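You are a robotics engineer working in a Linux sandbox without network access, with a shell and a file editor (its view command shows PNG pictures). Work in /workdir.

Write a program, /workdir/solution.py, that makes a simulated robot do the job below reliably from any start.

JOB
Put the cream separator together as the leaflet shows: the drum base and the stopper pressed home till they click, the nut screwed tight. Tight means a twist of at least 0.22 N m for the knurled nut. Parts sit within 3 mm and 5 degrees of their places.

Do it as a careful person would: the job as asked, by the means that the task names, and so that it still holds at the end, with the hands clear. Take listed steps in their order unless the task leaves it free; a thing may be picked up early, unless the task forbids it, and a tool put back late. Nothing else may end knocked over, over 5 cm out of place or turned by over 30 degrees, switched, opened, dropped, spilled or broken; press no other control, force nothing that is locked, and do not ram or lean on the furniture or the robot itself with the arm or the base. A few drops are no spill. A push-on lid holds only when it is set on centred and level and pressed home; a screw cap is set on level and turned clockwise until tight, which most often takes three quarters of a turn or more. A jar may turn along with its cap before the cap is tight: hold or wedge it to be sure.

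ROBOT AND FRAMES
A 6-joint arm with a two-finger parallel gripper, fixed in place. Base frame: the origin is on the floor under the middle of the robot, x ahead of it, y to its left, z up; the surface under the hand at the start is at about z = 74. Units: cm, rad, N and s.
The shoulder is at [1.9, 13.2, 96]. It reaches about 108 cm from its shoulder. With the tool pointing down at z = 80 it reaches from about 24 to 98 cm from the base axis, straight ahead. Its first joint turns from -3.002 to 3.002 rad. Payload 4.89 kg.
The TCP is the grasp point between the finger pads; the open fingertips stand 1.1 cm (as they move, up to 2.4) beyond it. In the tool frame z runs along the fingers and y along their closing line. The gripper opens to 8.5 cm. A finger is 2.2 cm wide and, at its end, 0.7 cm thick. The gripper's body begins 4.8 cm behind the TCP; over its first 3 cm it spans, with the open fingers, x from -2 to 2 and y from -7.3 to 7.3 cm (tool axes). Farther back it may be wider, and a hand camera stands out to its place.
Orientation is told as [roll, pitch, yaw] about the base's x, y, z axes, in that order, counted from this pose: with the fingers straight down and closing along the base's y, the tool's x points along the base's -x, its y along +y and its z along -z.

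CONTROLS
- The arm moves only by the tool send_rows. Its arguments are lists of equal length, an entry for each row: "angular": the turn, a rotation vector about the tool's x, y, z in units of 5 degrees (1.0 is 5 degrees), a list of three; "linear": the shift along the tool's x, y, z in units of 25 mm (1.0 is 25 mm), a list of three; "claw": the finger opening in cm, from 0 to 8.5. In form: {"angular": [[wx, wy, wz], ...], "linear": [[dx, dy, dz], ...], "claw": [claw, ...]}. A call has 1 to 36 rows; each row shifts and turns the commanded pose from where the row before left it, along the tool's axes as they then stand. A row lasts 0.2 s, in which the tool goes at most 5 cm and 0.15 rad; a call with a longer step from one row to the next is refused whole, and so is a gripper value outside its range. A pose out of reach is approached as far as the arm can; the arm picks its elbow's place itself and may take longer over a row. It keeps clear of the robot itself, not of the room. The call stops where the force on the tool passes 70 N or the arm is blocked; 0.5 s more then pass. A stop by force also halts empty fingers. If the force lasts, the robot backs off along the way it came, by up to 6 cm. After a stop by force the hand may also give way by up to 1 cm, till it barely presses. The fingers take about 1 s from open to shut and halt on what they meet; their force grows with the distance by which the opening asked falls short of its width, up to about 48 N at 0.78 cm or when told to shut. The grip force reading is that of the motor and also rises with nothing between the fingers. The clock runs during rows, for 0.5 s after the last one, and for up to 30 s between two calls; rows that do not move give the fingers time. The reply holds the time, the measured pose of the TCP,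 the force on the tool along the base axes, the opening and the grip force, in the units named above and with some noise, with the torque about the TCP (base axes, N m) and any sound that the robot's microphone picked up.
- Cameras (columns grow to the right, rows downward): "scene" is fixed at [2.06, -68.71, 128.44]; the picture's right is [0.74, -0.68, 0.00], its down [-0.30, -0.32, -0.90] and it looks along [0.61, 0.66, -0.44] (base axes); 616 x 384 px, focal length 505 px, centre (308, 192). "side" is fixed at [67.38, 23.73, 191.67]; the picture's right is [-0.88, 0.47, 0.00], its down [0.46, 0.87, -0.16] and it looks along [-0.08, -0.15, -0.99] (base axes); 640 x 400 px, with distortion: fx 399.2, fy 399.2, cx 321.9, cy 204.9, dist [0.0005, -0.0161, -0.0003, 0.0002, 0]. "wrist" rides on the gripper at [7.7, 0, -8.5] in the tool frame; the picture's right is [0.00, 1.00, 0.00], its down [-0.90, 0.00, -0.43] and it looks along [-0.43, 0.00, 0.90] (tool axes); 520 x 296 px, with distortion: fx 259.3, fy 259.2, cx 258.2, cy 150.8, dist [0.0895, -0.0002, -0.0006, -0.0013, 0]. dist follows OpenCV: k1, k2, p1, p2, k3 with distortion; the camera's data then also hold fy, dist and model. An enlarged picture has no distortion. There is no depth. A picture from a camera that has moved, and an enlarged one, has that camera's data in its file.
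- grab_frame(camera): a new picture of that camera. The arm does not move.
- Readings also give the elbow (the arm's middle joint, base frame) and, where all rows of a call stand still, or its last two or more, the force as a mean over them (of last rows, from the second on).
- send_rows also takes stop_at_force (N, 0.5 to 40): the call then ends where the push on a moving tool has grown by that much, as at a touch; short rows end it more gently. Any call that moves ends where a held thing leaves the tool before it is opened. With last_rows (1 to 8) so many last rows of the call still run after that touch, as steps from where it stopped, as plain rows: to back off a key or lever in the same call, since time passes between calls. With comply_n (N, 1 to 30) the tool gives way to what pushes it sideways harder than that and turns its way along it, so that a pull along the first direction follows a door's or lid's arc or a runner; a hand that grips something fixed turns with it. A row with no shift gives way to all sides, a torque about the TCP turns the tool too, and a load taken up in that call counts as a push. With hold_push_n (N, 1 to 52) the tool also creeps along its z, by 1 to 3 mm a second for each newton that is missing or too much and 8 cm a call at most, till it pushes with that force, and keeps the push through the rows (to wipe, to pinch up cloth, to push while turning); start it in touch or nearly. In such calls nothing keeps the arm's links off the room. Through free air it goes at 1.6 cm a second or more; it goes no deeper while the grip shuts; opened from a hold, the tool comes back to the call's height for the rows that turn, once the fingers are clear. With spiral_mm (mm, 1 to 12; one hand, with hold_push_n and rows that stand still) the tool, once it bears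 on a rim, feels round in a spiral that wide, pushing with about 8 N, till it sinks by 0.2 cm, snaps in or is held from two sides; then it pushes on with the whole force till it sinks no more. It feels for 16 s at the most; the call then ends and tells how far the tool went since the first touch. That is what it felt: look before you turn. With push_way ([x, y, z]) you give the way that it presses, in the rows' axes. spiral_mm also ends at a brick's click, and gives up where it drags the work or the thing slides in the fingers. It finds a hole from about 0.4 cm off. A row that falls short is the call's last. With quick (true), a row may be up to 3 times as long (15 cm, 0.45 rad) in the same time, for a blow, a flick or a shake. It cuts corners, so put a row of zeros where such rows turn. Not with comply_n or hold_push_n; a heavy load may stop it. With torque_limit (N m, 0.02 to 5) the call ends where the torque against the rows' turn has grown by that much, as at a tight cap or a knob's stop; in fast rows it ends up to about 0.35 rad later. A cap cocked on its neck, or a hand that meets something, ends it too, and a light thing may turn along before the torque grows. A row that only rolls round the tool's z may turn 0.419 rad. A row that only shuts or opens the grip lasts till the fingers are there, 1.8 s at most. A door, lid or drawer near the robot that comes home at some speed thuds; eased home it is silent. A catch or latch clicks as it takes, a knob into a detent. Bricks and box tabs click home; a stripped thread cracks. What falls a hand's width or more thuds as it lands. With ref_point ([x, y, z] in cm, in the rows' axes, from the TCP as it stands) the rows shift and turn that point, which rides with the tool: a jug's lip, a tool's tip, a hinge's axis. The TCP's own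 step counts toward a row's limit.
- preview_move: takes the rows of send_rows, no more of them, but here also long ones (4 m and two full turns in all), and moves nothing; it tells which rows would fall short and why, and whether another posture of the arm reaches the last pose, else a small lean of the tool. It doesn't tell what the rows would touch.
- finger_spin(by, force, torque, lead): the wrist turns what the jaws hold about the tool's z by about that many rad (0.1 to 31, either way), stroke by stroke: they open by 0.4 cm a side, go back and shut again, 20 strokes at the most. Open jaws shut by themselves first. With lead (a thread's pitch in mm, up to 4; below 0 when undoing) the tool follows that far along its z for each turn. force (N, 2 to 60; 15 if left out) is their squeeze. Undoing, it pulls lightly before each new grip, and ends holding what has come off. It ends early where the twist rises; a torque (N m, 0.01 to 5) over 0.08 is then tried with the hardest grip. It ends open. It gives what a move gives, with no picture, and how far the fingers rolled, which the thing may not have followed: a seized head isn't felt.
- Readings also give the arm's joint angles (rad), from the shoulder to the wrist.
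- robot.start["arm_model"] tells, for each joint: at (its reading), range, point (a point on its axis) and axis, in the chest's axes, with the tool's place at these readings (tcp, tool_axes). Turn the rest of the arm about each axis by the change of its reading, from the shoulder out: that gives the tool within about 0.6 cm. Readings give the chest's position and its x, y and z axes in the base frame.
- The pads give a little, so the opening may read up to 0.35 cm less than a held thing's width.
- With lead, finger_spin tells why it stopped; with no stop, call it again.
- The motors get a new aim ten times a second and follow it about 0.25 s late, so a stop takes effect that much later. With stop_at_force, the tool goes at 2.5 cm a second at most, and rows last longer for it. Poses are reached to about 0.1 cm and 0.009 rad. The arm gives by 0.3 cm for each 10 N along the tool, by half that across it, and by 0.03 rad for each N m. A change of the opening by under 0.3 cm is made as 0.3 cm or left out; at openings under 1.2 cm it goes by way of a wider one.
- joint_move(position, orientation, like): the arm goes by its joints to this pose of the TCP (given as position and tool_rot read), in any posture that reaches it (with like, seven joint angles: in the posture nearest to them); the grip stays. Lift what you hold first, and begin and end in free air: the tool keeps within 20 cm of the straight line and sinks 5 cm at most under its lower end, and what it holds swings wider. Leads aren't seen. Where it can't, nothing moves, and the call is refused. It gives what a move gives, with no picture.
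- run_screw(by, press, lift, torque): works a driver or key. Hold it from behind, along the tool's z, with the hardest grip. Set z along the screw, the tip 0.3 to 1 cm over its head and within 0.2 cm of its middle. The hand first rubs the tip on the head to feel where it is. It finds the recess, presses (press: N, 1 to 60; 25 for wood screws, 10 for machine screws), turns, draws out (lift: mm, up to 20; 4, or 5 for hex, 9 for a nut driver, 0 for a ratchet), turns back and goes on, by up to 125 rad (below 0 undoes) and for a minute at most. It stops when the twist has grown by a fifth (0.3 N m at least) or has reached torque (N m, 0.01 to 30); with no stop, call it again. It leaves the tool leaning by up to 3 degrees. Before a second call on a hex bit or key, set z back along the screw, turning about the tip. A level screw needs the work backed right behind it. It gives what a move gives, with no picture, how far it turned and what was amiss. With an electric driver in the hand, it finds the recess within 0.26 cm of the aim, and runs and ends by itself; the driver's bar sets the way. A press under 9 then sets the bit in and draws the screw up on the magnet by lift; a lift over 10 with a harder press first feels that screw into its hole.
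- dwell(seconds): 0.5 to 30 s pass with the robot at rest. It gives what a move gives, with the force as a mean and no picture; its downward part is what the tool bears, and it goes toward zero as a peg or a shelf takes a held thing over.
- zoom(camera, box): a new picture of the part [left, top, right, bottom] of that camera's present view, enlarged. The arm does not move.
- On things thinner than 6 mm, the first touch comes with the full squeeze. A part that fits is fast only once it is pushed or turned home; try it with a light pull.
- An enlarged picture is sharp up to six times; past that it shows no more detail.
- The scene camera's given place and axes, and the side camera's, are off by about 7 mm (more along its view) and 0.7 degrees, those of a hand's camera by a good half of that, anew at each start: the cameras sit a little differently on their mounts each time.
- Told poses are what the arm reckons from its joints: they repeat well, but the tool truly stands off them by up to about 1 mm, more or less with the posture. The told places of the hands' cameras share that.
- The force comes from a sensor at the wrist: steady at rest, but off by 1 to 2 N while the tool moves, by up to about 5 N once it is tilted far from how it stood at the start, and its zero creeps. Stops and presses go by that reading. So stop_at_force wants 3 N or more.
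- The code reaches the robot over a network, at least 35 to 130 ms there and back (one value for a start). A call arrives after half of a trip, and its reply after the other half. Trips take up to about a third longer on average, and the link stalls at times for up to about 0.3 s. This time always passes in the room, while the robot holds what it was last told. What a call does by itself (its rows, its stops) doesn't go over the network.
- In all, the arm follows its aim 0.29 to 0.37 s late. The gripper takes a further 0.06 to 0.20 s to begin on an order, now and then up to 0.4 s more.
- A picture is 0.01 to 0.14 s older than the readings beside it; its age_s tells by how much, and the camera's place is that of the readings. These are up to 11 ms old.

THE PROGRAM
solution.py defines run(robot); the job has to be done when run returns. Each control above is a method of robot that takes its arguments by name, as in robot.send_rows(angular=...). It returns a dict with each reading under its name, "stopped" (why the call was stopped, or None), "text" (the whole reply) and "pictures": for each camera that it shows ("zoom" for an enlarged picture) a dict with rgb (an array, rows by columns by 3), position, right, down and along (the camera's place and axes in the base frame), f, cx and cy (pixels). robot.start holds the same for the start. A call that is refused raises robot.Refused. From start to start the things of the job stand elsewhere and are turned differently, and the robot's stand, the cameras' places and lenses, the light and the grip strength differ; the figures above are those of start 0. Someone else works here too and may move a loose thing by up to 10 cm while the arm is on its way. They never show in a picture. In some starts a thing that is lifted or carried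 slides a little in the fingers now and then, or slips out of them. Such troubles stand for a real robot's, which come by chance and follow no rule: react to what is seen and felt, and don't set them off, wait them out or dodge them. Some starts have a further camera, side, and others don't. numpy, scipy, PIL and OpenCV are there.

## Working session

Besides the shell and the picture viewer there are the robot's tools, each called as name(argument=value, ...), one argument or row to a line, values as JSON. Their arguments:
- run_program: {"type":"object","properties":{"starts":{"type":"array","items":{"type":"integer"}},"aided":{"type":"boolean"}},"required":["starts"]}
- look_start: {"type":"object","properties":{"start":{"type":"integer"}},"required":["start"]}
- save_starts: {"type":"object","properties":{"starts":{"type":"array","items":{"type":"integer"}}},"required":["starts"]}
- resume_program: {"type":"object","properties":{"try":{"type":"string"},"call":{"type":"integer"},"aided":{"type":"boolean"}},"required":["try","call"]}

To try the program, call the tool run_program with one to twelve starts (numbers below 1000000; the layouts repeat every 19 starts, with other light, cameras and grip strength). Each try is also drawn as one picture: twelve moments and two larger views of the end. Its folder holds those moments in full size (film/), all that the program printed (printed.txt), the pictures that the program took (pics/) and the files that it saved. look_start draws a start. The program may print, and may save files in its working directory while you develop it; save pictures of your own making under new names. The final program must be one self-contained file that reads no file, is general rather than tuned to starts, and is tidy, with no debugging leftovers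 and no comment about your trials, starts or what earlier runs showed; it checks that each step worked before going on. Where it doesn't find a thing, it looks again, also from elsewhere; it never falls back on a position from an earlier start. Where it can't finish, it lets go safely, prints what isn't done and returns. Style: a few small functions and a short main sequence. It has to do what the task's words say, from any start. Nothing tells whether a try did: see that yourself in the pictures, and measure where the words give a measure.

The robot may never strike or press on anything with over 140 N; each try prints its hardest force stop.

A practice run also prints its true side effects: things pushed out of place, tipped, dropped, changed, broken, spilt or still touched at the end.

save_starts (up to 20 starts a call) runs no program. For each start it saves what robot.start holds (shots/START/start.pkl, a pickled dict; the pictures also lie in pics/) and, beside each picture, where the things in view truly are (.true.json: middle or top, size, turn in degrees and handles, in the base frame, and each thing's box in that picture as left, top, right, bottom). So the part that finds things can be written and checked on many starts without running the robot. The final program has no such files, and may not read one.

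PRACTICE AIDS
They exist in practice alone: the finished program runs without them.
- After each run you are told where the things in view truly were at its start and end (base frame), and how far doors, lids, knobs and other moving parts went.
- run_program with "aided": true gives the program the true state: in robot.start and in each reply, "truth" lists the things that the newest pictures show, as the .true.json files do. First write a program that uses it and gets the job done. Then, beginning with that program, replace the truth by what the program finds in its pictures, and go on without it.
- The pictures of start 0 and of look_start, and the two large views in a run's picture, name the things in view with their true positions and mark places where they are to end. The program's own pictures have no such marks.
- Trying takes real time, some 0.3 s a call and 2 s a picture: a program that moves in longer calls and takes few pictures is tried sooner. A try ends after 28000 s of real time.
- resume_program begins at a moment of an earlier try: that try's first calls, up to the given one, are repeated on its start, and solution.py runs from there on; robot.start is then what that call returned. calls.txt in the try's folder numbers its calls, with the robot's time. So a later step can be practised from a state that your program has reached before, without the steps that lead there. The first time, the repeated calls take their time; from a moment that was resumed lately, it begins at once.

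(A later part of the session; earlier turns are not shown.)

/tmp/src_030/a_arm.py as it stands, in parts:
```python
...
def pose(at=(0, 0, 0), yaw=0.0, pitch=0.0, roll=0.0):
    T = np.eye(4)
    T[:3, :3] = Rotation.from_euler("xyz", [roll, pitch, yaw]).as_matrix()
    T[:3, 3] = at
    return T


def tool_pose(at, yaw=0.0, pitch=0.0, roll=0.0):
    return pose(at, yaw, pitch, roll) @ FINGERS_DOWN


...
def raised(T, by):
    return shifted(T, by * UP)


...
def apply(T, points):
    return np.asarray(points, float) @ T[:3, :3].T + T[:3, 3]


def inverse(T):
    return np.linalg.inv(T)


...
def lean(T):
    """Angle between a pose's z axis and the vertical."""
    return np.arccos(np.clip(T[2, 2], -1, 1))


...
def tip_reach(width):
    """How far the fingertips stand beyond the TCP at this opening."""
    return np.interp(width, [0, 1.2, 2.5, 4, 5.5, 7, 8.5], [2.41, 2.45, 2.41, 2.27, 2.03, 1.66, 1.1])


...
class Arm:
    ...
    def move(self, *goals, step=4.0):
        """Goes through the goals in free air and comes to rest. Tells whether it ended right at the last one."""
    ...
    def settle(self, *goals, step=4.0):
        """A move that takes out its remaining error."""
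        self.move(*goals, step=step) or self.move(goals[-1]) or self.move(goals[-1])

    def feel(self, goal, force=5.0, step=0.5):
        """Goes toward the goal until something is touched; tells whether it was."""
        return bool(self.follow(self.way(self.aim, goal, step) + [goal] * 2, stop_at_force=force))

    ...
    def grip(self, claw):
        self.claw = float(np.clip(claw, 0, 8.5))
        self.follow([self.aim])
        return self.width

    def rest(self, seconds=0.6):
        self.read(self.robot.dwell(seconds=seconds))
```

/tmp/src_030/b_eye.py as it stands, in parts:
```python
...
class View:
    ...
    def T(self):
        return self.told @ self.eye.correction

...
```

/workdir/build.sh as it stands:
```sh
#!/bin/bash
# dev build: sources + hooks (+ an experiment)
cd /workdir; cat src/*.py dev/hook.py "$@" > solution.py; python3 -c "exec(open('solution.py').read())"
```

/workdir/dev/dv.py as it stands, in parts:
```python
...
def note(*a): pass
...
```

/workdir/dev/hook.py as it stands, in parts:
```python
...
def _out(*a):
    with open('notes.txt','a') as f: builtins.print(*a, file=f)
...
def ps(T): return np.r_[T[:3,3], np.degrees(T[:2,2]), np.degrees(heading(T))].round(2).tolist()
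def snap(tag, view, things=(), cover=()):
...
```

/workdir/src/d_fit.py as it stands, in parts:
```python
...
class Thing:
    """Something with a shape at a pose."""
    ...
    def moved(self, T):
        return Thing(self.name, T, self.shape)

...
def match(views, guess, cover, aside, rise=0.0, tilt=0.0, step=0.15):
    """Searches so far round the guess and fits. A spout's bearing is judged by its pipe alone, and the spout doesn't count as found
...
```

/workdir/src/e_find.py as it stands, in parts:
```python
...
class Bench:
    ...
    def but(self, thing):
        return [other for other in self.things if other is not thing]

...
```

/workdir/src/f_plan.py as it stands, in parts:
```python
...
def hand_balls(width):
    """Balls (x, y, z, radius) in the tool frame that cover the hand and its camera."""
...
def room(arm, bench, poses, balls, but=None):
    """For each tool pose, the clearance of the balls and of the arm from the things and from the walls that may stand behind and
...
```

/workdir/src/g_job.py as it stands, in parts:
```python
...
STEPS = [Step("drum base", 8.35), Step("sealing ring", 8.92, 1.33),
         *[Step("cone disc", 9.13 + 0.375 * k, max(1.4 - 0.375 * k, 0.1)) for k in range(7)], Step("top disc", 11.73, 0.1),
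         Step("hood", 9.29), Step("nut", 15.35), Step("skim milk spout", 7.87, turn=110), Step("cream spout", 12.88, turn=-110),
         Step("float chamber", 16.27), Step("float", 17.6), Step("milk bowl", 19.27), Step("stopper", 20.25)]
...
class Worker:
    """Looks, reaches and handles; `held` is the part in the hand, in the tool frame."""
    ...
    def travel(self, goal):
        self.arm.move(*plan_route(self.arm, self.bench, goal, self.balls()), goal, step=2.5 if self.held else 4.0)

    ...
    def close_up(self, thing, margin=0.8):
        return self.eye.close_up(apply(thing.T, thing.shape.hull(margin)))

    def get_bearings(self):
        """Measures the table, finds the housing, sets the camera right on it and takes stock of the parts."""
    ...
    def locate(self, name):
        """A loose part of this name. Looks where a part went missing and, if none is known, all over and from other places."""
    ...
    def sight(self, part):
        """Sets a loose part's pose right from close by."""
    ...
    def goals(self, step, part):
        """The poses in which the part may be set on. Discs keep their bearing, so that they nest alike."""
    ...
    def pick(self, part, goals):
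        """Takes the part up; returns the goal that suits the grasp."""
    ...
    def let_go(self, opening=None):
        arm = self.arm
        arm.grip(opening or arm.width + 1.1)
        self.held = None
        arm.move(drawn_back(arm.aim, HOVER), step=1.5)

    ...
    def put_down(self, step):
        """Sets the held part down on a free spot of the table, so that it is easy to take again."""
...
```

```bash
cd /workdir; cat src/f_plan.py
```

```text
# ---------------------------------------------------------------- planning grasps and routes

Grip = namedtuple("Grip", "offset height low width opening tilts by_pipe", defaults=[(0, 12, -12, 24, -24, 36, -36), False])
Grip.__doc__ = """How a part, or its pipe, is held: the jaws' distance from its axis, the heights of the contact and of the fingertips
over its foot, its width there, the opening to come with, and the tool's possible tilts about the closing line in degrees."""
ASLANT = [sign * tilt for tilt in (45, 55, 65, 80, 115, 120, 125, 135) for sign in (1, -1)]
ENDWISE = [sign * tilt for tilt in (20, 26, 33, 40, 60, 90) for sign in (1, -1)]
GRIPS = {  # by these a part is set on; the first is preferred
    "drum base": [Grip(0, 6.9, 5.9, 1.8, 4.5)],
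    "sealing ring": [Grip(3.14, 0.17, -0.15, 0.45, 1.7, (42,))],
    "cone disc": [Grip(0, 0.03, -0.4, 5.6, 6.9, (0,)), Grip(0, 1.88, 1.62, 2.8, 4.2, (0,))],
    "top disc": [Grip(0, 0.03, -0.4, 5.6, 6.9, (0,)), Grip(0, 2.4, 1.95, 2.8, 4.2)],
    "hood": [Grip(0, 2.1, 1.2, 6.8, 8.3), Grip(0, 5.5, 5.05, 3.6, 5.5)],
    "nut": [Grip(0, 0.7, 0.25, 3.36, 5.3, (0,))],
    "skim milk spout": [Grip(4.67, 5.4, 5.1, 0.6, 1.8)],
    "cream spout": [Grip(4.67, 3.82, 3.52, 0.6, 1.8)],
    "float chamber": [Grip(5.21, 3.1, 2.3, 0.4, 1.8)],
    "float": [Grip(0, 1.1, 0.75, 4.8, 6.2)],
    "milk bowl": [Grip(7.77, 6, 5, 0.4, 2)],
    "stopper": [Grip(0, 7, None, 2.38, 3.7, (45, -45, 56, -56, 67, -67, 34, -34, 88, -88, 115, -115))],
}
SPARE_GRIPS = {  # by these a part is only righted or moved
    "drum base": [Grip(0, height, None, 1.8, 3.5, ASLANT) for height in (3.8, 5.5)],
    "cone disc": [Grip(0, 0.1, None, 5.6, 7.2, ASLANT)],
    "top disc": [Grip(0, 0.1, None, 5.6, 7.2, ASLANT)],
    "hood": [Grip(0, 1.9, None, 6.8, 8.4, ASLANT)],
    "nut": [Grip(0, 0.9, None, 3.36, 5, ASLANT)],
    "skim milk spout": [Grip(0, 3.5, None, 1.8, 3.5, ENDWISE, True), Grip(5.25, 0.8, None, 0.35, 2, ASLANT)],
    "cream spout": [Grip(0, 2.4, None, 1.8, 3.5, ENDWISE, True), Grip(5.25, 0.8, None, 0.35, 2, ASLANT)],
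    "float chamber": [Grip(5.21, 2.8, None, 0.4, 2, ASLANT)],
    "float": [Grip(0, 1, None, 4.8, 6.4, ASLANT)],
    "stopper": [Grip(0, height, None, 1.2, 2.4, (85, -85, 65, -65)) for height in (5, 3.5, 2)],
}
HOVER, TALLEST, REGRASP = 6.0, 8.0, 7.0
Plan = namedtuple("Plan", "cost grip grasp goal")


def pinch(grip, tilt):
    """The tool's pose for a grip at the origin that closes along y. A tilted finger bears with its lower corner."""
    if grip.low is None:
        return drawn_back(tool_pose((0, 0, grip.height), 0, tilt), tip_reach(grip.width) - 1)
    rise, slope, sign = grip.height - grip.low, max(abs(tilt), 1e-6), np.copysign(1, tilt)
    corner = min(rise / np.sin(slope), 2.2) / np.cos(slope) / 2 - rise * np.tan(slope)
    return tool_pose((sign * corner, 0, grip.low), 0, tilt) @ pose((sign * 1.1, 0, -tip_reach(grip.width)))


def grasps(part, grip, table):
    """The tool's possible poses in the part's frame, each with a cost."""
    corners = [(x, y * (grip.opening / 2 + 0.7), tip_reach(grip.width)) for x in (-1.1, 1.1) for y in (-1, 1)]
    frame = part.shape.annex[1] if grip.by_pipe else np.eye(4)
    for tilt, side, azimuth in itertools.product(grip.tilts, {-grip.offset, grip.offset}, range(0, 360, 15)):
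        grasp = frame @ pose(yaw=np.radians(azimuth)) @ shifted(pinch(grip, np.radians(tilt)), (0, side, 0))
        T = part.T @ grasp
        too_deep = max(table + 0.05 - apply(T, corners)[:, 2].min(), 0) / max(-T[2, 2], 0.01)
        if T[2, 2] < -0.4 and too_deep < 0.9:
            if grip in GRIPS[part.name]:
                awkward = 2 * GRIPS[part.name].index(grip) + 0.05 * abs(abs(tilt) - grip.tilts[0]) + 2 * (tilt * grip.tilts[0] < 0)
            else:
                awkward = 1 + T[2, 2]
            yield drawn_back(grasp, too_deep), awkward + 3 * abs(T[2, 1]) + too_deep * (1 if grip.low is None else 10)


def hand_balls(width):
    """Balls (x, y, z, radius) in the tool frame that cover the hand and its camera."""
    tip, half = tip_reach(width), width / 2
    jaw = [(x, half + 0.35, tip - 0.35, 0.35) for x in (-0.8, 0, 0.8)]
    jaw += [(x, half + 0.7, tip - back, 0.65) for x in (-0.5, 0.5) for back in (1.3, 2.2, 3.1)]
    jaw += [(x, half + 1.6, -2.4, 1.3) for x in (-0.7, 0.7)] + [(x, min(half + 3, 5.7), -4.4, 1.7) for x in (-0.4, 0.4)]
    jaw += [(0, y, z, 2.3) for y in (0, 2.5, 4.2 + 0.3 * half) for z in (-6.9, -8.8)] + [(0, 0.6, -10, 2.5)]
    body = [(0, 0, z, 4.2) for z in (-12, -15, -18, -21, -24)] + [(8, 0, -10, 2.6), (5, 0, -11, 2), (-4.2, 0, -10, 2.5)]
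    return np.array(jaw + [(x, -y, z, r) for x, y, z, r in jaw] + body)


def gaps(centres, radii, things):
    """For each row of balls, its least distance from the things."""
    gap = np.full(centres.shape[:-1], 9.0)
    for thing in things:
        near = np.linalg.norm(centres - thing.middle, axis=-1) < thing.shape.bound + 12
        if near.any():
            gap[near] = np.minimum(gap[near], thing.distance(centres[near]))
    return (gap - radii).min(-1)


def room(arm, bench, poses, balls, but=None):
    """For each tool pose, the clearance of the balls and of the arm from the things and from the walls that may stand behind and
    beside the table (-9 out of reach), and the height of the lowest ball over the table."""
    stands = [arm.posture(T) for T in poses]
    links = [np.r_[np.linspace(*stand.chain[:2], 6), stand.chain[2:]] for stand in stands]
    centres = np.concatenate([[apply(T, balls[:, :3]) for T in poses], links], axis=1)
    radii = np.r_[balls[:, 3], np.full(len(links[0]), 6.0)]
    inside = np.minimum((bench.edges[1] - centres[..., :2]).min(-1), centres[..., 1] - bench.edges[0, 1])
    gap = np.minimum(gaps(centres, radii, bench.but(but)), (inside + 1.5 - radii).min(1))
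    return np.where([stand.ok for stand in stands], gap, -9), (centres[..., 2] - radii).min(1) - bench.table


def crowding(gap, least, ample):
    """The cost of a clearance."""
    return np.inf if gap < least else 3 * max(1 - gap / ample, 0) ** 2


def free_grasps(arm, bench, part, grips, shunned):
    """The grasps that have room where the part lies, as plans without a goal, the cheapest first."""
    plans = []
    for grip in grips:
        balls = hand_balls(grip.opening)
        for grasp, cost in grasps(part, grip, bench.table):
            T = part.T @ grasp
            gap, lowest = room(arm, bench, [T, drawn_back(T, 2), drawn_back(T, HOVER), raised(T, 4), raised(T, TALLEST + 2)], balls, part)
            own = gaps(np.array([apply(drawn_back(T, back), balls[:, :3]) for back in (0, 1, 2)]), balls[:, 3], [part])
            cost += crowding(gap.min(), 0.05, 2) + 0.15 * abs(arm.angles(T)[0] - arm.angles(arm.aim)[0])
            if lowest.min() > -0.1 and own.min() > -0.2 and cost < np.inf:
                plans.append(Plan(cost + sum(2 * (np.abs(twist(inverse(T) @ old)).max() < 0.7) for old in shunned), grip, grasp, None))
    return sorted(plans, key=lambda plan: plan.cost)


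def way_down(part, grasp, balls):
    """How a part in this grasp can be left on the table: right way up, else tipped so little that it falls that way, else toppled.
    Returns a cost, the pose in which it is let go and the pose in which it will rest."""
    shape, spin = part.shape, pose(yaw=-np.arctan2(grasp[1, 2], grasp[0, 2]))
    home, hull, balance = LYING.get(part.name, 0), shape.hull(), int(np.degrees(np.arctan2(shape.radius, shape.height / 2)))
    ways = [(0, home, home)] + [(0.5 + 7 * (tip / balance) ** 3, tip, home) for tip in range(15, balance - 3, 3)]
    for cost, tip, rest in ways + [(7 + tip / 90, tip, tip) for tip in TOPPLED.get(part.name, ())]:
        T = tipped(shape, tip) @ spin
        T = raised(T, max(-apply(T, hull)[:, 2].min(), 0))
        if (T @ grasp)[2, 2] < -0.3 and (apply(T @ grasp, balls[:, :3])[:, 2] - balls[:, 3]).min() > -0.45:
            return cost, T, tipped(shape, rest) @ spin
    return np.inf, None, None


def plan_grasp(arm, bench, part, goals, shunned=()):
    """The cheapest grasp that has room both where the part lies and at one of its goals. Failing that, one without a goal, by which
    the part can be righted or moved to a better place; its cost is told as high. None if the part can't be taken at all."""
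    plans, best = free_grasps(arm, bench, part, GRIPS[part.name], shunned), Plan(np.inf, None, None, None)
    for plan in plans:
        for goal in goals if plan.cost < best.cost else ():
            T = goal @ plan.grasp
            above = raised(T, max(bench.top() + 2 - goal[2, 3], 2))
            gap = room(arm, bench, [T, above, drawn_back(T, HOVER)], hand_balls(plan.grip.opening), part)[0]
            cost = plan.cost + crowding(gap.min(), -0.3, 1) + 0.15 * abs(arm.angles(T)[0] - arm.angles(part.T @ plan.grasp)[0])
            cost += 2 * max(abs(arm.posture(T).spin) - 2.2, 0)
            if cost < best.cost:
                best = plan._replace(cost=cost, goal=goal)
    if best.cost > REGRASP:
        for plan in plans + free_grasps(arm, bench, part, SPARE_GRIPS.get(part.name, ()), shunned):
            cost = REGRASP + plan.cost
            cost += way_down(part, plan.grasp, hand_balls(plan.grip.opening))[0] if cost < best.cost else 0
            if cost < best.cost:
                best = plan._replace(cost=cost)
    return best if best.cost < np.inf else None


def plan_put_down(arm, bench, held, balls, goals_of):
    """The pose in which to let the held part go on a free spot of the table, so that it is easy to take again."""
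    grasp, spots, choices = inverse(held.T), bench.spots(4, 15), []
    _, tip, rest = way_down(held, grasp, hand_balls(arm.width + 1.1))
    spots = spots[gaps(spots[:, None] + UP, 0, bench.things) > min(held.shape.bound + 3, 8)]
    for yaw in np.radians(range(0, 360, 45)) if tip is not None else ():
        gap, lowest = room(arm, bench, [pose(spot, yaw) @ tip @ grasp for spot in spots], balls)
        gap = np.where(lowest > -0.9, gap, -9).clip(None, 5)
        best = np.argmax(gap - 0.02 * np.linalg.norm(spots - bench.stack[0].T[:3, 3], axis=1))
        if gap[best] > 0:
            part = held.moved(pose(spots[best], yaw) @ rest)
            plan = plan_grasp(arm, bench, part, goals_of(part))
            choices.append((crowding(gap[best], 0, 5) + (plan.cost if plan else 30), pose(spots[best], yaw) @ tip))
    if not choices:
        raise Trouble(f"there is no way to set the {held.name} down")
    return min(choices, key=lambda choice: choice[0])[1]


def plan_route(arm, bench, goal, balls):
    """Two waypoints that take the hand up, across over everything on the table, and down to the goal."""
    def cost(first, second):
        waypoints = [shifted(arm.aim, first), shifted(goal, second)]
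        legs = [arm.way(A, B, 2.5) for A, B in zip([arm.aim] + waypoints, waypoints + [goal])]
        gap, lowest = room(arm, bench, [arm.aim] + sum(legs, []), balls)
        across = slice(len(legs[0]), len(legs[0]) + len(legs[1]) + 1)
        low = max(TALLEST + 1.5 - lowest[across].min(), 0)
        tight = crowding(gap.min(), min(gap[0], gap[-1], 0.5) - 0.3, 1) + 10 * crowding(gap[across].min(), 0, 3)
        return tight + 3 * low + 0.1 * (np.linalg.norm(first) + np.linalg.norm(second)), waypoints

    best = (np.inf, None)
    rises = sorted(itertools.product((0, 2, 5, 9, 14, 20, 27), repeat=2), key=sum)
    detours = np.random.default_rng(0).uniform((-20, -20, 0), (15, 20, 25), (150, 2, 3))
    for first, second in [np.outer(pair, UP) for pair in rises] + list(detours):
        if 0.1 * (np.linalg.norm(first) + np.linalg.norm(second)) < best[0]:
            best = min(best, cost(first, second), key=lambda route: route[0])
    if best[1] is None:
        raise Trouble("there is no free way for the hand")
    return best[1]
```

```bash
cd /workdir; cat src/g_job.py
```

```text
# ---------------------------------------------------------------- the leaflet's steps

Step = namedtuple("Step", "name level drop turn", defaults=[0, None])
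Step.__doc__ = """A part, the height of its foot over the housing's, the height over its seat at which it is let go and, for a spout,
its bearing from the cord in degrees."""
STEPS = [Step("drum base", 8.35), Step("sealing ring", 8.92, 1.33),
         *[Step("cone disc", 9.13 + 0.375 * k, max(1.4 - 0.375 * k, 0.1)) for k in range(7)], Step("top disc", 11.73, 0.1),
         Step("hood", 9.29), Step("nut", 15.35), Step("skim milk spout", 7.87, turn=110), Step("cream spout", 12.88, turn=-110),
         Step("float chamber", 16.27), Step("float", 17.6), Step("milk bowl", 19.27), Step("stopper", 20.25)]
SURVEYS = [((24, 34), (11, 20), 0), ((18, 26), (8, 12), 15), ((18, 26), (14, 25), -15)]  # spacing and margin of the spots, slant of the camera
CLICKING, TIGHT, ATTEMPTS = ("drum base", "stopper"), 0.33, 12


class Worker:
    """Looks, reaches and handles; `held` is the part in the hand, in the tool frame."""

    def __init__(self, robot):
        self.arm = Arm(robot)
        self.eye, self.bench = Eye(self.arm), Bench(74.0)
        self.held, self.grip, self.last_seen, self.fast = None, None, None, False
        self.shunned, self.todo = [], list(STEPS)

    # -- moving

    def balls(self):
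        balls = hand_balls(max(self.arm.width, self.arm.claw))
        if self.held:
            balls = np.r_[balls, np.insert(apply(self.held.T, self.held.shape.hull()), 3, 0.3, axis=1)]
        return balls

    def travel(self, goal):
        self.arm.move(*plan_route(self.arm, self.bench, goal, self.balls()), goal, step=2.5 if self.held else 4.0)

    def go_to_see(self, target, distance, yaw, slants):
        """Takes the camera to the first free place from which it sees the target; tells whether there was one."""
        poses = [self.eye.aimed(target, distance + farther, yaw + turn, np.radians(slant))
                 for turn in (0, 0.8, -0.8, 1.6, -1.6) for farther in (0, 3) for slant in slants]
        free = np.flatnonzero(room(self.arm, self.bench, poses, self.balls())[0] > 2.5)
        if len(free):
            self.travel(poses[free[0]])
        return len(free) > 0

    # -- looking

    def look_down(self, spot, slant=0):
        slants = slant + np.array([0, 8, -8, 16, -16, 24, 32, 40])
        return self.go_to_see(spot, 56, 0.7 * np.arctan2(spot[1], spot[0] - self.arm.shoulder[0]), slants)

    def survey(self, spacing, margin, slant):
        return [self.eye.wide() for spot in self.bench.spots(spacing, margin) if self.look_down(spot, slant)]

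    def close_up(self, thing, margin=0.8):
        return self.eye.close_up(apply(thing.T, thing.shape.hull(margin)))

    def get_bearings(self):
        """Measures the table, finds the housing, sets the camera right on it and takes stock of the parts."""
        bench = self.bench
        self.arm.claw = 8.5
        self.arm.move(raised(self.arm.aim, max(bench.table + 38 - self.arm.aim[2, 3], 0)))
        overview = [self.eye.zoom(np.r_[0, 0, self.eye.size]) for y in (22, -22) if self.go_to_see(np.array([50, y, bench.table]), 60, 0, (0, 8))]
        bench.measure_table(overview)
        views = []
        for survey in SURVEYS:
            views += self.survey(*survey)
            bench.measure_table(views + overview)
            bench.fixtures = find_leaflet(views, bench.table)
            bench.stack = find(views, "housing", 1, bench.spots(TILE, 2), bench.fixtures)
            if bench.stack:
                break
        else:
            raise Trouble("the housing is not to be seen")
        bench.stack = [self.measure_housing(bench.stack[0])]
        bench.table = bench.stack[0].T[2, 3]
        bench.take_stock(views, self.todo)

    def measure_housing(self, housing):
        views, top = [], apply(housing.T, (0, 0, housing.shape.height))
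        stands = [(15, 40, 0, 0), (16, 12, -4, 0), (18, -18, 0, 0), (38, -15, 0, 12), (38, 12, -10, 0), (38, 35, 0, -12)]
        for k, yaw in enumerate((-1.8, -0.6, 0.6, 1.8)):
            for distance, slant, *aside in stands[k % 2::2][::(-1) ** k]:
                if self.go_to_see(top + apply(pose(yaw=yaw), (*aside, 0)), distance, yaw, [slant]):
                    views.append(self.close_up(housing, 1.5))
        housing = calibrate(self.eye, views, housing)
        lugs = search(views, Thing("lugs", housing.T), (0, 0, 0, 0, 0, np.pi / 2), 0.1, [housing])[0]
        lugs = fit(views, lugs, (0, 0, 0, 0, 0, 0.02), [housing])[0]
        label = ring(6.35, 4, 60)[0][26:35]
        return max((housing.moved(lugs.T @ pose(yaw=yaw)) for yaw in (0, np.pi)), key=lambda guess: sum(
            view.share_of("blue", apply(guess.T, label)[showing(view, apply(guess.T, label), [guess])]) for view in views))

    def recount(self, views):
        """Brings the loose parts up to date. One that turns up in a new place counts once it is made out from close by."""
        bench = self.bench
        bench.forget_gone(views)
        for name in bench.EASIEST_FIRST:
            missing = bench.missing(name, self.todo)
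            for part in find(views, name, missing and missing + 2, bench.spots(TILE, 2), bench.things, dropped=True):
                if bench.missing(name, self.todo) and self.study(part):
                    bench.note_supports(views, [part])

    def locate(self, name):
        """A loose part of this name. Looks where a part went missing and, if none is known, all over and from other places."""
        bench = self.bench
        for survey in [None, *SURVEYS]:
            if survey:
                self.recount(self.survey(*survey))
            elif self.last_seen is not None:
                self.recount([self.eye.wide() for slant in (15, -15) if self.look_down(np.r_[self.last_seen, bench.table], slant)])
            parts = [part for part in bench.loose if part.name == name]
            if parts:
                return min(parts, key=lambda part: apart(part.T, bench.stack[0].T))
        raise Trouble(f"the {name} is not to be seen")

    def look_round(self, thing, yaw, slants, extra):
        """Close-ups of a thing at several slants."""
        hull = thing.shape.hull()
        target, distance = apply(thing.T, (hull.min(0) + hull.max(0)) / 2), 10 + 2.4 * hull[:, 0].max() + extra
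        return [self.close_up(thing, 1.5) for slant in slants if self.go_to_see(target, distance, yaw, (slant, 12))]

    def study(self, part):
        """Looks at a part from more sides, sets its pose right or forgets it, and tells whether it is there."""
        bench, yaw, cover = self.bench, self.arm.angles(self.arm.aim)[0], self.bench.but(part)
        bench.loose += [part] * (part not in bench.things)
        views = self.look_round(part, yaw, (35, -10), 8) + self.look_round(part, yaw - np.copysign(1.4, yaw), (30,), 8)
        seen, share = best_rest(views, part, cover, bench.table)
        note("study", views, seen, share, cover, part)
        part.T = seen.T
        if share < DOUBTFUL:
            bench.forget(part)
        return share >= DOUBTFUL

    def sight(self, part):
        """Sets a loose part's pose right from close by."""
        views, cover = [self.close_up(part, 1.5)], self.bench.but(part)
        seen, share = match(views, part, cover, 1.2)
        note("sight", views, seen, share, cover, part)
        if share > SURE:
            part.T = seen.T
        elif not self.study(part):
            raise Trouble(f"the {part.name} is not where it was")

    def check_hold(self):
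        """Sees how the held part sits in the fingers."""
        part, cover = self.held.moved(self.arm.T @ self.held.T), self.bench.things
        views = [self.close_up(part, 1.2)]
        seen, share = match(views, part, cover, 0.24, 0.36, 0, 0.12)
        if share < SURE:
            seen, share = max((seen, share), match(views, part, cover, 0.6, 0.9, 0.2, 0.2), key=lambda pair: pair[1])
        note("hold", views, seen, share, cover, part)
        if share < LIKELY:
            raise Trouble(f"the {part.name} doesn't sit right in the fingers")
        self.held = seen.moved(inverse(self.arm.T) @ seen.T)

    def inspect(self, step):
        """Looks at the separator, from a second side if need be. Returns the step's part as it is seen there, or None."""
        bench, part, place = self.bench, Thing(step.name, self.seat(step)), STEPS.index(step) + 1
        cover, level = [thing for thing in bench.stack if thing.name != step.name], part.T[2, 3]
        over = max(thing.T[2, 3] + thing.shape.height for thing in cover) - level
        yaw, slants = (heading(part.T) + np.pi, (45, 25)) if step.turn else (self.arm.angles(self.arm.aim)[0], (28, -5))
        bench.stack[place:place + 1] = bench.stack[place:place + 1] or [part]
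        for side in (0, 1.2 if wrap(yaw) < 0 else -1.2):
            views = self.look_round(part, yaw + side, slants, max(over - part.shape.height / 2, 0.3 * part.shape.height))
            guess = aim_pipe(views, part, cover) if step.turn else part
            fits, rise = [match(views, guess, cover, 0.45, 0.15)], np.clip(over, 1, 8) / 2
            if fits[0][1] < SURE:
                fits.append(match(views, guess.moved(raised(guess.T, rise)), cover, 0.4, rise, 0.3))
            seen, share = max(fits, key=lambda pair: pair[1])
            note("inspect", views, seen, share, cover, part)
            if share > LIKELY and seen.T[2, 3] > level - 0.2:
                bench.stack[place] = seen
                return seen
        return None

    # -- handling

    def seat(self, step):
        return self.bench.stack[0].T @ pose((0, 0, step.level), np.radians(step.turn or 0))

    def goals(self, step, part):
        """The poses in which the part may be set on. Discs keep their bearing, so that they nest alike."""
        seat = raised(self.seat(step), step.drop)
        if step.name == "stopper":
            seat[:2, 3] = self.bench.stack[STEPS.index(step)].T[:2, 3]
        if step.turn is not None:
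            return [seat]
        turns = [0] if "disc" in step.name else np.radians(range(0, 360, 30))
        return [pose(seat[:3, 3], heading(part.T) + turn) for turn in turns]

    def pick(self, part, goals):
        """Takes the part up; returns the goal that suits the grasp."""
        arm, self.last_seen = self.arm, part.middle[:2]
        for seen in (False, True):
            plan = plan_grasp(arm, self.bench, part, goals, self.shunned)
            if plan is None:
                raise Trouble(f"there is no room to take the {part.name}")
            T, self.grip = part.T @ plan.grasp, plan.grip
            arm.claw = self.grip.opening
            if np.linalg.norm(twist(inverse(arm.aim) @ drawn_back(T, HOVER)) * np.repeat((1, 6), 3)) > 1.5:
                self.travel(drawn_back(T, HOVER))
            if not seen:
                self.sight(part)
        self.shunned.append(T)
        self.bench.forget(part)
        arm.settle(drawn_back(T, 3.5))
        if arm.feel(T, 6):
            if np.linalg.norm(arm.T[:3, 3] - T[:3, 3]) > 0.3:
                raise Trouble(f"something is in the way at the {part.name}")
            arm.move(raised(arm.aim, 0.08))
        if not 0.3 * self.grip.width < arm.grip(0) < self.grip.width + 0.5:
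            raise Trouble(f"the fingers missed the {part.name}")
        self.held = part.moved(inverse(arm.T) @ part.T)
        arm.move(raised(arm.aim, 4), step=1)
        self.check_hold()
        return plan.goal

    def carry_over(self, goal):
        """Brings the held part right over its goal, just clear of the separator."""
        over = raised(goal, max(self.bench.top() + 1.5 - goal[2, 3], 1.5))
        self.travel(over @ inverse(self.held.T))
        self.check_hold()
        self.arm.settle(over @ inverse(self.held.T))

    def height_over(self, goal):
        return (self.arm.T @ self.held.T)[2, 3] - goal[2, 3]

    def lower(self, goal, force=6):
        return self.arm.feel(goal @ inverse(self.held.T), force)

    def slide_on(self, goal, slack, force=12, spirals=(3, 3, 4)):
        """Lowers the held part to within `slack` of the goal, giving way sideways and feeling round if it bears on a rim.
        Returns by how much it falls short."""
        arm = self.arm
        self.lower(goal)
        note("lowered", self.height_over(goal), arm)
        for options in [{"comply_n": 2}] + [{"spiral_mm": size} for size in spirals]:
            if self.height_over(goal) > slack:
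                arm.press(force, 6, **options)
                note("pressed", self.height_over(goal), arm)
            if self.height_over(goal) > slack:
                arm.move(raised(arm.aim, 0.5))
                self.lower(pose(np.r_[(arm.T @ self.held.T)[:2, 3] - goal[:2, 3], 0] / 2) @ goal)
                note("on", self.height_over(goal), arm)
        return self.height_over(goal) - slack

    def push_in(self, step, goal):
        """Puts a part that clicks onto its socket, trying round about without dragging the socket along, and presses it home."""
        arm = self.arm
        for aside in [np.zeros(3), *ring(0.5, 0, 6)[0]]:
            spot = shifted(goal, aside - 0.2 * UP)
            arm.move(raised(spot, self.height_over(spot) + 0.4) @ inverse(self.held.T))
            if self.slide_on(spot, 0.9, spirals=()) < 0:
                break
            arm.move(raised(arm.aim, 0.4))
        else:
            raise Trouble(f"the {step.name} doesn't go into its socket")
        arm.press(20, 6, comply_n=2)
        note("in hand", self.height_over(goal), self.arm)
        self.let_go()
        if "snap" not in arm.heard:
            self.click_home(step, goal)
        self.fast = True

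    def let_go(self, opening=None):
        arm = self.arm
        arm.grip(opening or arm.width + 1.1)
        self.held = None
        arm.move(drawn_back(arm.aim, HOVER), step=1.5)

    def click_home(self, step, goal):
        """Presses on the part's top with shut fingers, harder and harder, until it clicks."""
        arm, top = self.arm, apply(goal, (0, 0, SHAPES[step.name].height))
        T = drawn_back(tool_pose(top, arm.angles(arm.aim)[0]), tip_reach(0))
        arm.claw = 0.0
        arm.move(raised(arm.aim, 2), raised(T, 6))
        arm.settle(raised(T, 2))
        arm.feel(raised(T, -0.3))
        for force in (15, 25, 35, 45, 52):
            if "snap" not in arm.heard:
                arm.press(force)
                note("click", force, arm.T[2, 3] - T[2, 3], arm)
        arm.move(raised(T, 4), step=1.5)
        if "snap" not in arm.heard:
            raise Trouble(f"the {step.name} didn't click")

    def screw_tight(self, goal):
        arm = self.arm
        self.lower(raised(goal, 0.4), 4)
        note("nut on", self.height_over(goal), arm)
        for _ in range(4):
            reply = arm.read(arm.robot.finger_spin(by=25, force=20, torque=TIGHT, lead=1.5))
            arm.aim, arm.claw = arm.T, arm.width
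            note("spun", self.height_over(goal), arm)
            self.fast = "torque asked" in (reply["stopped"] or "")
            if self.fast:
                break
        self.let_go(self.grip.opening)

    def lay_ring(self, level):
        """Lowers the ring with its far side dipped into the groove first, as the fingers don't fit in there."""
        pinch = apply(level @ inverse(self.held.T), (0, 0, tip_reach(0.5) - 0.5))
        across = unit((level[:3, 3] - pinch) * [1, 1, 0])
        dipped = nudge(np.r_[pinch + 0.08 * across, np.radians(7) * np.cross(UP, across)]) @ shifted(level, -pinch)
        self.lower(raised(level, 2.5))
        self.arm.settle(raised(dipped, 1.8) @ inverse(self.held.T), step=1)
        if self.lower(raised(dipped, -0.3), 3):
            self.arm.move(raised(self.arm.aim, 0.15))
        note("ring", self.height_over(dipped), self.arm)
        self.let_go(1.2)

    def tamp_ring(self, seat, seen):
        """Presses the high side of a cocked ring into the groove with the corner of one finger."""
        arm, high = self.arm, np.arctan2(-seen.T[1, 2], -seen.T[0, 2])
        poses = [pose(seat[:3, 3], high - side * np.pi / 2) @ tool_pose((0, side * 4.3, 0.45), 0, np.radians(42)) @ pose((1.1, 0, -tip_reach(1.8)))
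                 for side in (-1, 1)]
        T = max(poses, key=lambda T: room(arm, self.bench, [raised(T, 3), drawn_back(T, HOVER)], hand_balls(1.8), seen)[0].min())
        arm.claw = 1.8
        self.travel(raised(T, 9))
        arm.settle(raised(T, 2.5))
        arm.feel(T, 4)
        note("tamp", arm.T[2, 3] - T[2, 3], arm)
        arm.move(raised(T, 9))

    def tamp_disc(self, seat, seen):
        """Presses a disc that hangs askew down onto the others, with a fingertip on its high side and one on its low side."""
        arm, high = self.arm, np.arctan2(-seen.T[1, 2], -seen.T[0, 2])
        poses = [drawn_back(tool_pose(seat[:3, 3] + seen.shape.height * UP, high + side * np.pi / 2), tip_reach(2)) for side in (-1, 1)]
        T = min(poses, key=lambda T: abs(arm.posture(T).spin))
        arm.claw = 3.2
        self.travel(raised(T, self.bench.top() + 2 - seat[2, 3] - seen.shape.height))
        arm.settle(raised(T, seen.T[2, 3] - seat[2, 3] + 0.8), step=1)
        arm.grip(2.1)
        arm.feel(raised(T, -0.3), 4)
        note("tamp", arm.T[2, 3] - T[2, 3], arm)
        arm.grip(3.2)
        arm.move(raised(T, 8), step=1.5)

    def set_on(self, step, goal):
        if goal is None:
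            raise Trouble(f"the {step.name} can only be set on from a better place")
        self.carry_over(goal)
        self.arm.heard = ""
        if step.name == "sealing ring":
            self.lay_ring(goal)
        elif step.name == "nut":
            self.screw_tight(goal)
        elif step.name in CLICKING:
            self.push_in(step, goal)
        else:
            disc = "disc" in step.name
            if (self.slide_on(goal, 0.5, 6, (3,)) if disc else self.slide_on(raised(goal, -0.2), 0.35)) > 0.4:
                raise Trouble(f"the {step.name} doesn't go onto its seat")
            self.let_go()

    def seated(self, step, part):
        return np.abs((part.T - self.seat(step))[:3, 3]).max() < 0.22 and lean(part.T) < np.radians(4)

    def off_bearing(self, step, part):
        """By how much a spout is turned from its bearing; zero if that is near enough."""
        error = wrap(heading(part.T) - heading(self.seat(step)))
        return error if step.turn and abs(error) > np.radians(2) else 0.0

    def lead(self, part, ways, claw):
        """Takes hold of a part on the separator and leads it along that way of the tool which has most room."""
        def ease(way):
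            poses = [drawn_back(way[0], HOVER), *way, drawn_back(way[-1], HOVER)]
            return min(room(arm, self.bench, poses, hand_balls(arm.claw), part)[0].min(), 1.5) + way[0][2, 2] ** 2
        arm = self.arm
        arm.claw = 4.0
        way = max(ways, key=ease)
        self.travel(drawn_back(way[0], HOVER))
        arm.settle(way[0], step=1)
        arm.grip(claw)
        arm.settle(*way[1:], step=0.5)
        note("led", arm)
        self.let_go(4.0)

    def swing_spout(self, step, spout):
        """Takes a spout's pipe loosely between the fingers and leads it round to its bearing."""
        pipe, error = spout.moved(np.eye(4)).pipe, self.off_bearing(step, spout)
        end = apply(pipe.T, (0, 0, pipe.shape.height - 1))
        holds = [drawn_back(tool_pose(end, yaw, np.cos(yaw) * tilt), tip_reach(2) - 1) for yaw in (0, np.pi) for tilt in np.radians(range(0, 76, 15))]
        turns = np.linspace(error, 0, int(abs(error) / 0.15) + 2)
        self.lead(spout, [[self.seat(step) @ pose(yaw=turn) @ hold for turn in turns] for hold in holds], 2.0)

    def centre_bowl(self, bowl):
        """Takes the bowl by the stopper and sets it in the middle."""
        off = (self.bench.stack[0].T - bowl.T)[:3, 3] * [1, 1, 0]
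        T = drawn_back(tool_pose(apply(self.seat(STEPS[-1]), (0, 0, 6.7)) - off, self.arm.angles(self.arm.aim)[0]), tip_reach(2.4))
        self.lead(bowl, [[T, shifted(T, off + 0.1 * UP), shifted(T, off)]], 0.0)

    def put_down(self, step):
        """Sets the held part down on a free spot of the table, so that it is easy to take again."""
        arm, bench, held = self.arm, self.bench, self.held
        arm.move(raised(arm.aim, max(bench.top() + 1.5 - (arm.T @ held.T)[2, 3], 0) * (apart(arm.T @ held.T, bench.stack[0].T) < 3)), step=1)
        T = plan_put_down(arm, bench, held, self.balls(), lambda part: self.goals(step, part)) @ inverse(held.T)
        self.travel(raised(T, 4))
        arm.feel(raised(T, -1), 4)
        self.last_seen = (T @ held.T)[:2, 3]
        self.let_go()

    def recover(self, step):
        """Frees the hand after something went wrong, and notes where the part was last."""
        arm = self.arm
        arm.rest()
        if self.held and arm.width > 0.3 * self.grip.width:
            self.put_down(step)
        else:
            if self.held:
                self.last_seen = (arm.T @ self.held.T)[:2, 3]
            self.held, arm.claw = None, max(arm.claw, arm.width + 1.5 * (arm.claw == 0))
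            arm.move(drawn_back(arm.aim, 3), step=1.5)

    def work_at(self, step, on_top):
        """Does what the step needs next. `on_top` is its part, if that was seen on the separator."""
        seat = self.seat(step)
        if on_top and step.name == "sealing ring" and on_top.T[2, 3] < seat[2, 3] + 1.5:
            self.tamp_ring(seat, on_top)
        elif on_top and "disc" in step.name and apart(on_top.T, seat) < 0.8:
            self.tamp_disc(seat, on_top)
        elif on_top and step.turn and self.seated(step, on_top):
            self.swing_spout(step, on_top)
        else:
            if not on_top:
                del self.bench.stack[STEPS.index(step) + 1:]
            part = on_top or self.locate(step.name)
            self.set_on(step, self.pick(part, self.goals(step, part)))
        self.last_seen = seat[:2, 3]

    def done(self, step, on_top):
        if step.name in CLICKING:
            return self.fast
        return on_top and self.seated(step, on_top) and not self.off_bearing(step, on_top) and (self.fast or step.name != "nut")

    def install(self, step):
        """Works at a step until its part is seen to sit right and, where it has to be fast, is heard or felt to be so."""
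        self.shunned, self.last_seen, self.fast, troubles = [], None, False, [None]
        while len(troubles) <= ATTEMPTS:
            try:
                if troubles[-1]:
                    self.recover(step)
                near = self.last_seen is not None and np.linalg.norm(self.last_seen - self.seat(step)[:2, 3]) < 7
                on_top = self.inspect(step) if near else None
                if self.done(step, on_top):
                    return
                if not self.fast:
                    self.work_at(step, on_top)
                troubles.append(None)
            except Trouble as trouble:
                note("trouble", self.arm)
                troubles.append(str(trouble))
                if troubles.count(troubles[-1]) > 3:
                    raise
                print(f"Going over it again, as {trouble}.")
        raise Trouble(f"the {step.name} could not be put in place")

    def square_up(self, step):
        """Sees that a spout or the bowl hasn't shifted under the later parts, and sets it right if it has."""
        for _ in range(4):
            part = self.inspect(step)
            if part is None:
                break
            if self.off_bearing(step, part):
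                self.swing_spout(step, part)
            elif step.turn or self.seated(step, part):
                return
            else:
                self.centre_bowl(part)
        raise Trouble(f"the {step.name} isn't seen to sit right in the end")

    def stand_clear(self):
        """Sets down what the hand holds and takes it up and away."""
        if self.held:
            self.recover(self.todo[0])
        self.arm.move(raised(self.arm.aim, np.clip(self.bench.table + 42 - self.arm.aim[2, 3], 0, 25)))


def run(robot):
    worker = Worker(robot)
    try:
        worker.get_bearings()
        note("bench", worker)
        while worker.todo:
            worker.install(worker.todo[0])
            worker.todo.pop(0)
        for step in STEPS:
            if step.turn or step.name == "milk bowl":
                worker.square_up(step)
        print("The separator is put together.")
    except (Trouble, robot.Refused) as trouble:
        print(f"Stopped, as {trouble}. Not put on: {', '.join(step.name for step in worker.todo) or 'nothing'}.")
    try:
        worker.stand_clear()
    except (Trouble, robot.Refused) as trouble:
        print(f"The hand is not clear, as {trouble}.")
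```

```bash
cd /workdir; cat dev/hook.py; cat dev/e12.py; cat dev/ed.py; ls runs | tail -8
```

```text
# ---- dev hooks
import pickle, time
from PIL import Image
_N = [0]
import builtins
def _out(*a):
    with open('notes.txt','a') as f: builtins.print(*a, file=f)
def print(*a): _out(*a); builtins.print(*[str(x)[:110] for x in a])
_KNOWN = ('t','position','tool_rot','force','wrist_torque','width','grip_force','joint angles','elbow','chest position','chest axes','mean force')
def ps(T): return np.r_[T[:3,3], np.degrees(T[:2,2]), np.degrees(heading(T))].round(2).tolist()
def snap(tag, view, things=(), cover=()):
    im = (255*(view.rgb/255.)**0.8).astype('uint8')
    for th in things:
        p, t = visible_edges(view, th, cover)
        if not len(p): continue
        uv, n = view.trace(p, t); off = view.edge_offsets(uv, n, 3); tol=max(.7,.02*view.pixels_per_cm(th.middle))
        for q, o in zip(uv, off): cv2.circle(im, tuple(np.round(q).astype(int).tolist()), 1, (0,255,0) if abs(o) < tol else (255,0,255), -1)
    _N[0] += 1
    cv2.putText(im, '%d %s' % (_N[0], tag), (4, 16), 0, 0.5, (255, 255, 0), 1)
    Image.fromarray(im).save('d%03d.jpg' % _N[0], quality=88)
def dump(v): return dict(rgb=v.rgb, f=v.f, centre=v.centre, told=v.told, tool=v.tool, width=v.width)
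def _fmt(a):
    if isinstance(a, Arm):
        r = a.reply
        return '[t%.0f F%s w%.2f %s %s]' % (r['t'], r['force'], r['width'], (r['stopped'] or '').replace('the force on the tool changed by as much as was asked','touch').replace('stopped in row ','')[:50], [l[:110] for l in r['text'].split('\n') if l.split(':')[0] not in _KNOWN and not l.startswith(('joints allow', 'stopped'))] or '')
    if isinstance(a, (float, np.floating)): return '%.2f' % a
    if isinstance(a, np.ndarray): return str(a.round(4).tolist())
    return str(a)
def note(tag, *a):
    if a and isinstance(a[0], list) and len(a) == 5:
        views, seen, share, cover, was = a
        _LOG.append((tag, seen.name, seen.T, [(v.number, v.tool, v.width) for v in views], [(c.name, c.T) for c in cover], share, views[0].eye.correction if views else None)); pickle.dump(_LOG, open('fits.pkl', 'wb'))
        for v in views: snap(tag + ' ' + seen.name + ' %.2f' % share, v, [seen], cover)
        _out('#%d' % _N[0], tag, seen.name, '%.2f' % share, 'd', (seen.T[:3,3]-was.T[:3,3]).round(2).tolist(), 'rot', np.degrees(twist(seen.T @ inverse(was.T))[3:]).round(1).tolist())
    elif tag == 'bench':
        w = a[0]
        _out('corr', twist(w.eye.correction).round(4).tolist(), 'housing', ps(w.bench.stack[0].T), 'loose', len(w.bench.loose), 'edges', (w.bench.edges-w.bench.stack[0].T[:2,3]).round().ravel().tolist(), 't', w.arm.reply['t'])
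        pickle.dump(dict(corr=w.eye.correction, table=w.bench.table, shoulder=w.arm.shoulder, aim=w.arm.aim, **{k: [(t.name, t.T) for t in getattr(w.bench, k)] for k in ('fixtures', 'loose', 'stack')}), open('bench.pkl', 'wb'))
    else:
        _out('  ', tag, *map(_fmt, a))
_LOG, _Z, _zoom = [], [0], Eye.zoom
def _counted(self, box):
    v = _zoom(self, box); v.number = _Z[0]; _Z[0] += 1
    return v
Eye.zoom = _counted


# ---- experiment: topple parts on purpose, then right them
def topple(w, step, want):
    global plan_grasp
    arm, b, real = w.arm, w.bench, plan_grasp
    part = [p for p in b.loose if p.name == step.name and (lean(p.T) < 0.1 and ('disc' not in p.name or p.T[2, 3] > b.table + 1))][0]
    if want == 0:
        w.pick(part, w.goals(step, part)); w.put_down(step); w.locate(step.name); return
    def reach(part, grasp, grip):
        balls, spin = hand_balls(grip.opening), pose(yaw=np.pi - np.arctan2(grasp[1, 2], grasp[0, 2]))
        best = None
        for sp in (spin, spin @ pose(yaw=np.pi)):
            for tip in range(want, 40, -4):
                T = tipped(part.shape, tip) @ sp; T = raised(T, max(-apply(T, part.shape.hull())[:, 2].min(), 0))
                if (T @ grasp)[2, 2] < -0.3 and (apply(T @ grasp, balls[:, :3])[:, 2] - balls[:, 3]).min() > -0.3:
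                    if best is None or tip > best[0]: best = (tip, T)
                    break
        return best or (0, None)
    def forced(arm, bench, part, goals, shunned=()):
        plans = free_grasps(arm, bench, part, SPARE_GRIPS[part.name], ())
        return max(plans, key=lambda p: reach(part, p.grasp, p.grip)[0] - 3 * p.cost)
    plan_grasp = forced
    try: w.pick(part, [])
    finally: plan_grasp = real
    grasp = inverse(w.held.T); tip, T = reach(w.held, grasp, w.grip)
    spots = b.spots(4, 18); spots = spots[gaps(spots[:, None] + UP, 0, b.things) > 8.9]; opts = []
    for yaw in np.radians(range(0, 360, 45)):
        gap, low = room(arm, b, [pose(s, yaw) @ T @ grasp for s in spots], w.balls()); gap = np.where(low > -0.9, gap, -9).clip(None, 5) - 0.02 * np.linalg.norm(spots - b.stack[0].T[:3, 3], axis=1)
        opts.append((gap.max(), pose(spots[gap.argmax()], yaw) @ T @ grasp))
    G = max(opts, key=lambda o: o[0])[1]
    w.travel(raised(G, 4)); arm.feel(raised(G, -1), 4); w.last_seen = (G @ w.held.T)[:2, 3]; w.let_go()
    w.recount([w.eye.wide() for slant in (15,) if w.look_down(np.r_[w.last_seen, b.table], slant)])
    _out('== toppled', step.name, 'at tip', tip, 't', arm.reply['t'])


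_get = Worker.get_bearings
def _messed(w):
    _get(w)
    for name, want in LISTS[int(w.bench.stack[0].T[1, 3] > -2)]:
        step = [s for s in STEPS if s.name == name][0]; w.shunned, w.last_seen = [], None
        try: topple(w, step, want)
        except Trouble as e:
            _out('== could not topple', name, str(e)[:90]); w.recover(step)
    _out('== job begins', [(p.name, round(np.degrees(lean(p.T)))) for p in w.bench.loose if lean(p.T) > 0.1])
Worker.get_bearings = _messed
_pick = Worker.pick
def _logged_pick(w, part, goals):
    goal = _pick(w, part, goals)
    if goals and (w.grip != GRIPS[part.name][0] or goal is None):
        _out('== picked', part.name, 'lying at %.0f z %.2f' % (np.degrees(lean(part.T)), part.T[2, 3] - w.bench.table), 'grip', w.grip.width, 'w %.2f hand %.0f' % (w.arm.width, 180 - np.degrees(lean(w.arm.T))), 'goal' if goal is not None else 'no goal',
             'tip %.0f' % np.degrees(lean(way_down(w.held, inverse(w.held.T), hand_balls(w.arm.width + 1.1))[1])), 't', w.arm.reply['t'])
    return goal
Worker.pick = _logged_pick
LISTS = [[('hood', 116), ('drum base', 115), ('cone disc', 140), ('top disc', 0)],
         [('cone disc', 0), ('cone disc', 140), ('hood', 100), ('top disc', 150), ('sealing ring', 0)]]
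def sub(f,a,b,n=1):
    f={'a':'src/a_arm.py','b':'src/b_eye.py','c':'src/c_shapes.py','d':'src/d_fit.py','e':'src/e_find.py','f':'src/f_plan.py','g':'src/g_job.py'}.get(f,f)
    s=open(f).read(); assert s.count(a)>=1,(f,a); open(f,'w').write(s.replace(a,b) if n==0 else s.replace(a,b,n))
def between(f,a,b,new):
    f={'a':'src/a_arm.py','b':'src/b_eye.py','c':'src/c_shapes.py','d':'src/d_fit.py','e':'src/e_find.py','f':'src/f_plan.py','g':'src/g_job.py'}.get(f,f)
    s=open(f).read(); i=s.index(a); j=s.index(b,i) if b else len(s); open(f,'w').write(s[:i]+new+s[j:])
030_start14
030_start16
031_start25
031_start31
032_start25
032_start31
033_start45
033_start47
```

```bash
cd /workdir; cat > dev/e13.py <<'EOF'


# ---- experiment: ways to take a cone disc that lies flat
VARIANTS = [  # name, tilt, opening, aim z of tips, extra press, closing width
    ('rim touch', 0, 6.4, -0.5, 0, 5.6), ('rim touch', 0, 6.4, -0.5, 0, 5.4), ('rim pressed', 0, 6.4, -0.5, 0.4, 5.55),
    ('rim corner', 25, 6.4, -0.5, 0, 5.55), ('rim corner full', 25, 6.4, -0.5, 0.15, 0),
    ('collar touch', 0, 3.3, 1.0, 0, 2.65), ('collar touch', 0, 3.3, 1.0, 0, 2.45), ('collar deep', 0, 3.6, 0.8, 0.2, 2.6),
    ('collar deep full', 0, 3.6, 0.8, 0.3, 0), ('flank', 0, 4.6, 0.2, 0, 4.15), ('collar corner', 25, 3.3, 1.0, 0, 2.6)]
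def run(robot):
    w = Worker(robot); arm, b = w.arm, w.bench
    w.get_bearings(); note('bench', w)
    step = STEPS[2]
    part = w.locate(step.name); w.pick(part, w.goals(step, part)); w.put_down(step)
    b.loose += [Thing(step.name, pose((*w.last_seen, b.table)))]; part = b.loose[-1]
    for name, tilt, opening, z, extra, claw in VARIANTS:
        try:
            def at(z, yaw):
                t = np.radians(tilt)
                return tool_pose((*part.T[:2, 3], b.table + z), yaw, t) @ pose((1.1 * (tilt > 0), 0, -tip_reach(opening)))
            yaw = max(np.radians(range(-90, 91, 30)), key=lambda y: min(room(arm, b, [at(0, y), at(6, y)], hand_balls(opening), part)[0].min(), 2) - 0.1 * abs(y))
            arm.claw = opening
            w.travel(raised(at(0, yaw), 7)); w.sight(part)
            if lean(part.T) > 0.1: _out('disc is not flat', ps(part.T)); break
            arm.settle(at(3, yaw)); arm.feel(at(z, yaw), 3, 0.25)
            if extra: arm.move(raised(arm.aim, -extra))
            tip = lambda: apply(arm.T, (-1.1 * (tilt > 0), 0, tip_reach(arm.width)))[2] - b.table
            a = (tip(), arm.force[2]); arm.grip(claw); arm.rest(); c = (tip(), arm.force[2], arm.width, arm.reply['grip_force'])
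            w.held = part.moved(inverse(arm.T) @ part.T); low = arm.aim
            try: arm.move(raised(arm.aim, 1.2), step=0.5); arm.rest(6); gone = ''
            except Trouble as e: gone = str(e)[-40:]
            _out('==', name, claw, 'touch z %.2f F %.1f' % a, 'shut z %.2f F %.1f w %.2f g %.0f' % c, 'lifted w %.2f g %.0f' % (arm.width, arm.reply['grip_force']), gone)
            seen, share = match([v := w.close_up(part, 1.5)], w.held.moved(arm.T @ w.held.T), b.but(part), 0.6, 1.5, 0.15, 0.2)
            snap(name + ' %.2f' % share, v, [seen]); _out('      disc z %.2f lean %.1f share %.2f' % (seen.T[2, 3] - b.table, np.degrees(lean(seen.T)), share))
            arm.feel(raised(low, 0.1), 3); w.let_go(opening + 0.5)
        except Trouble as e:
            _out('trouble', name, str(e)[:100]); w.held = None; arm.claw = 7; arm.rest(); arm.move(raised(arm.aim, 6))
EOF
./build.sh dev/e13.py
```

```text
(no output)
```

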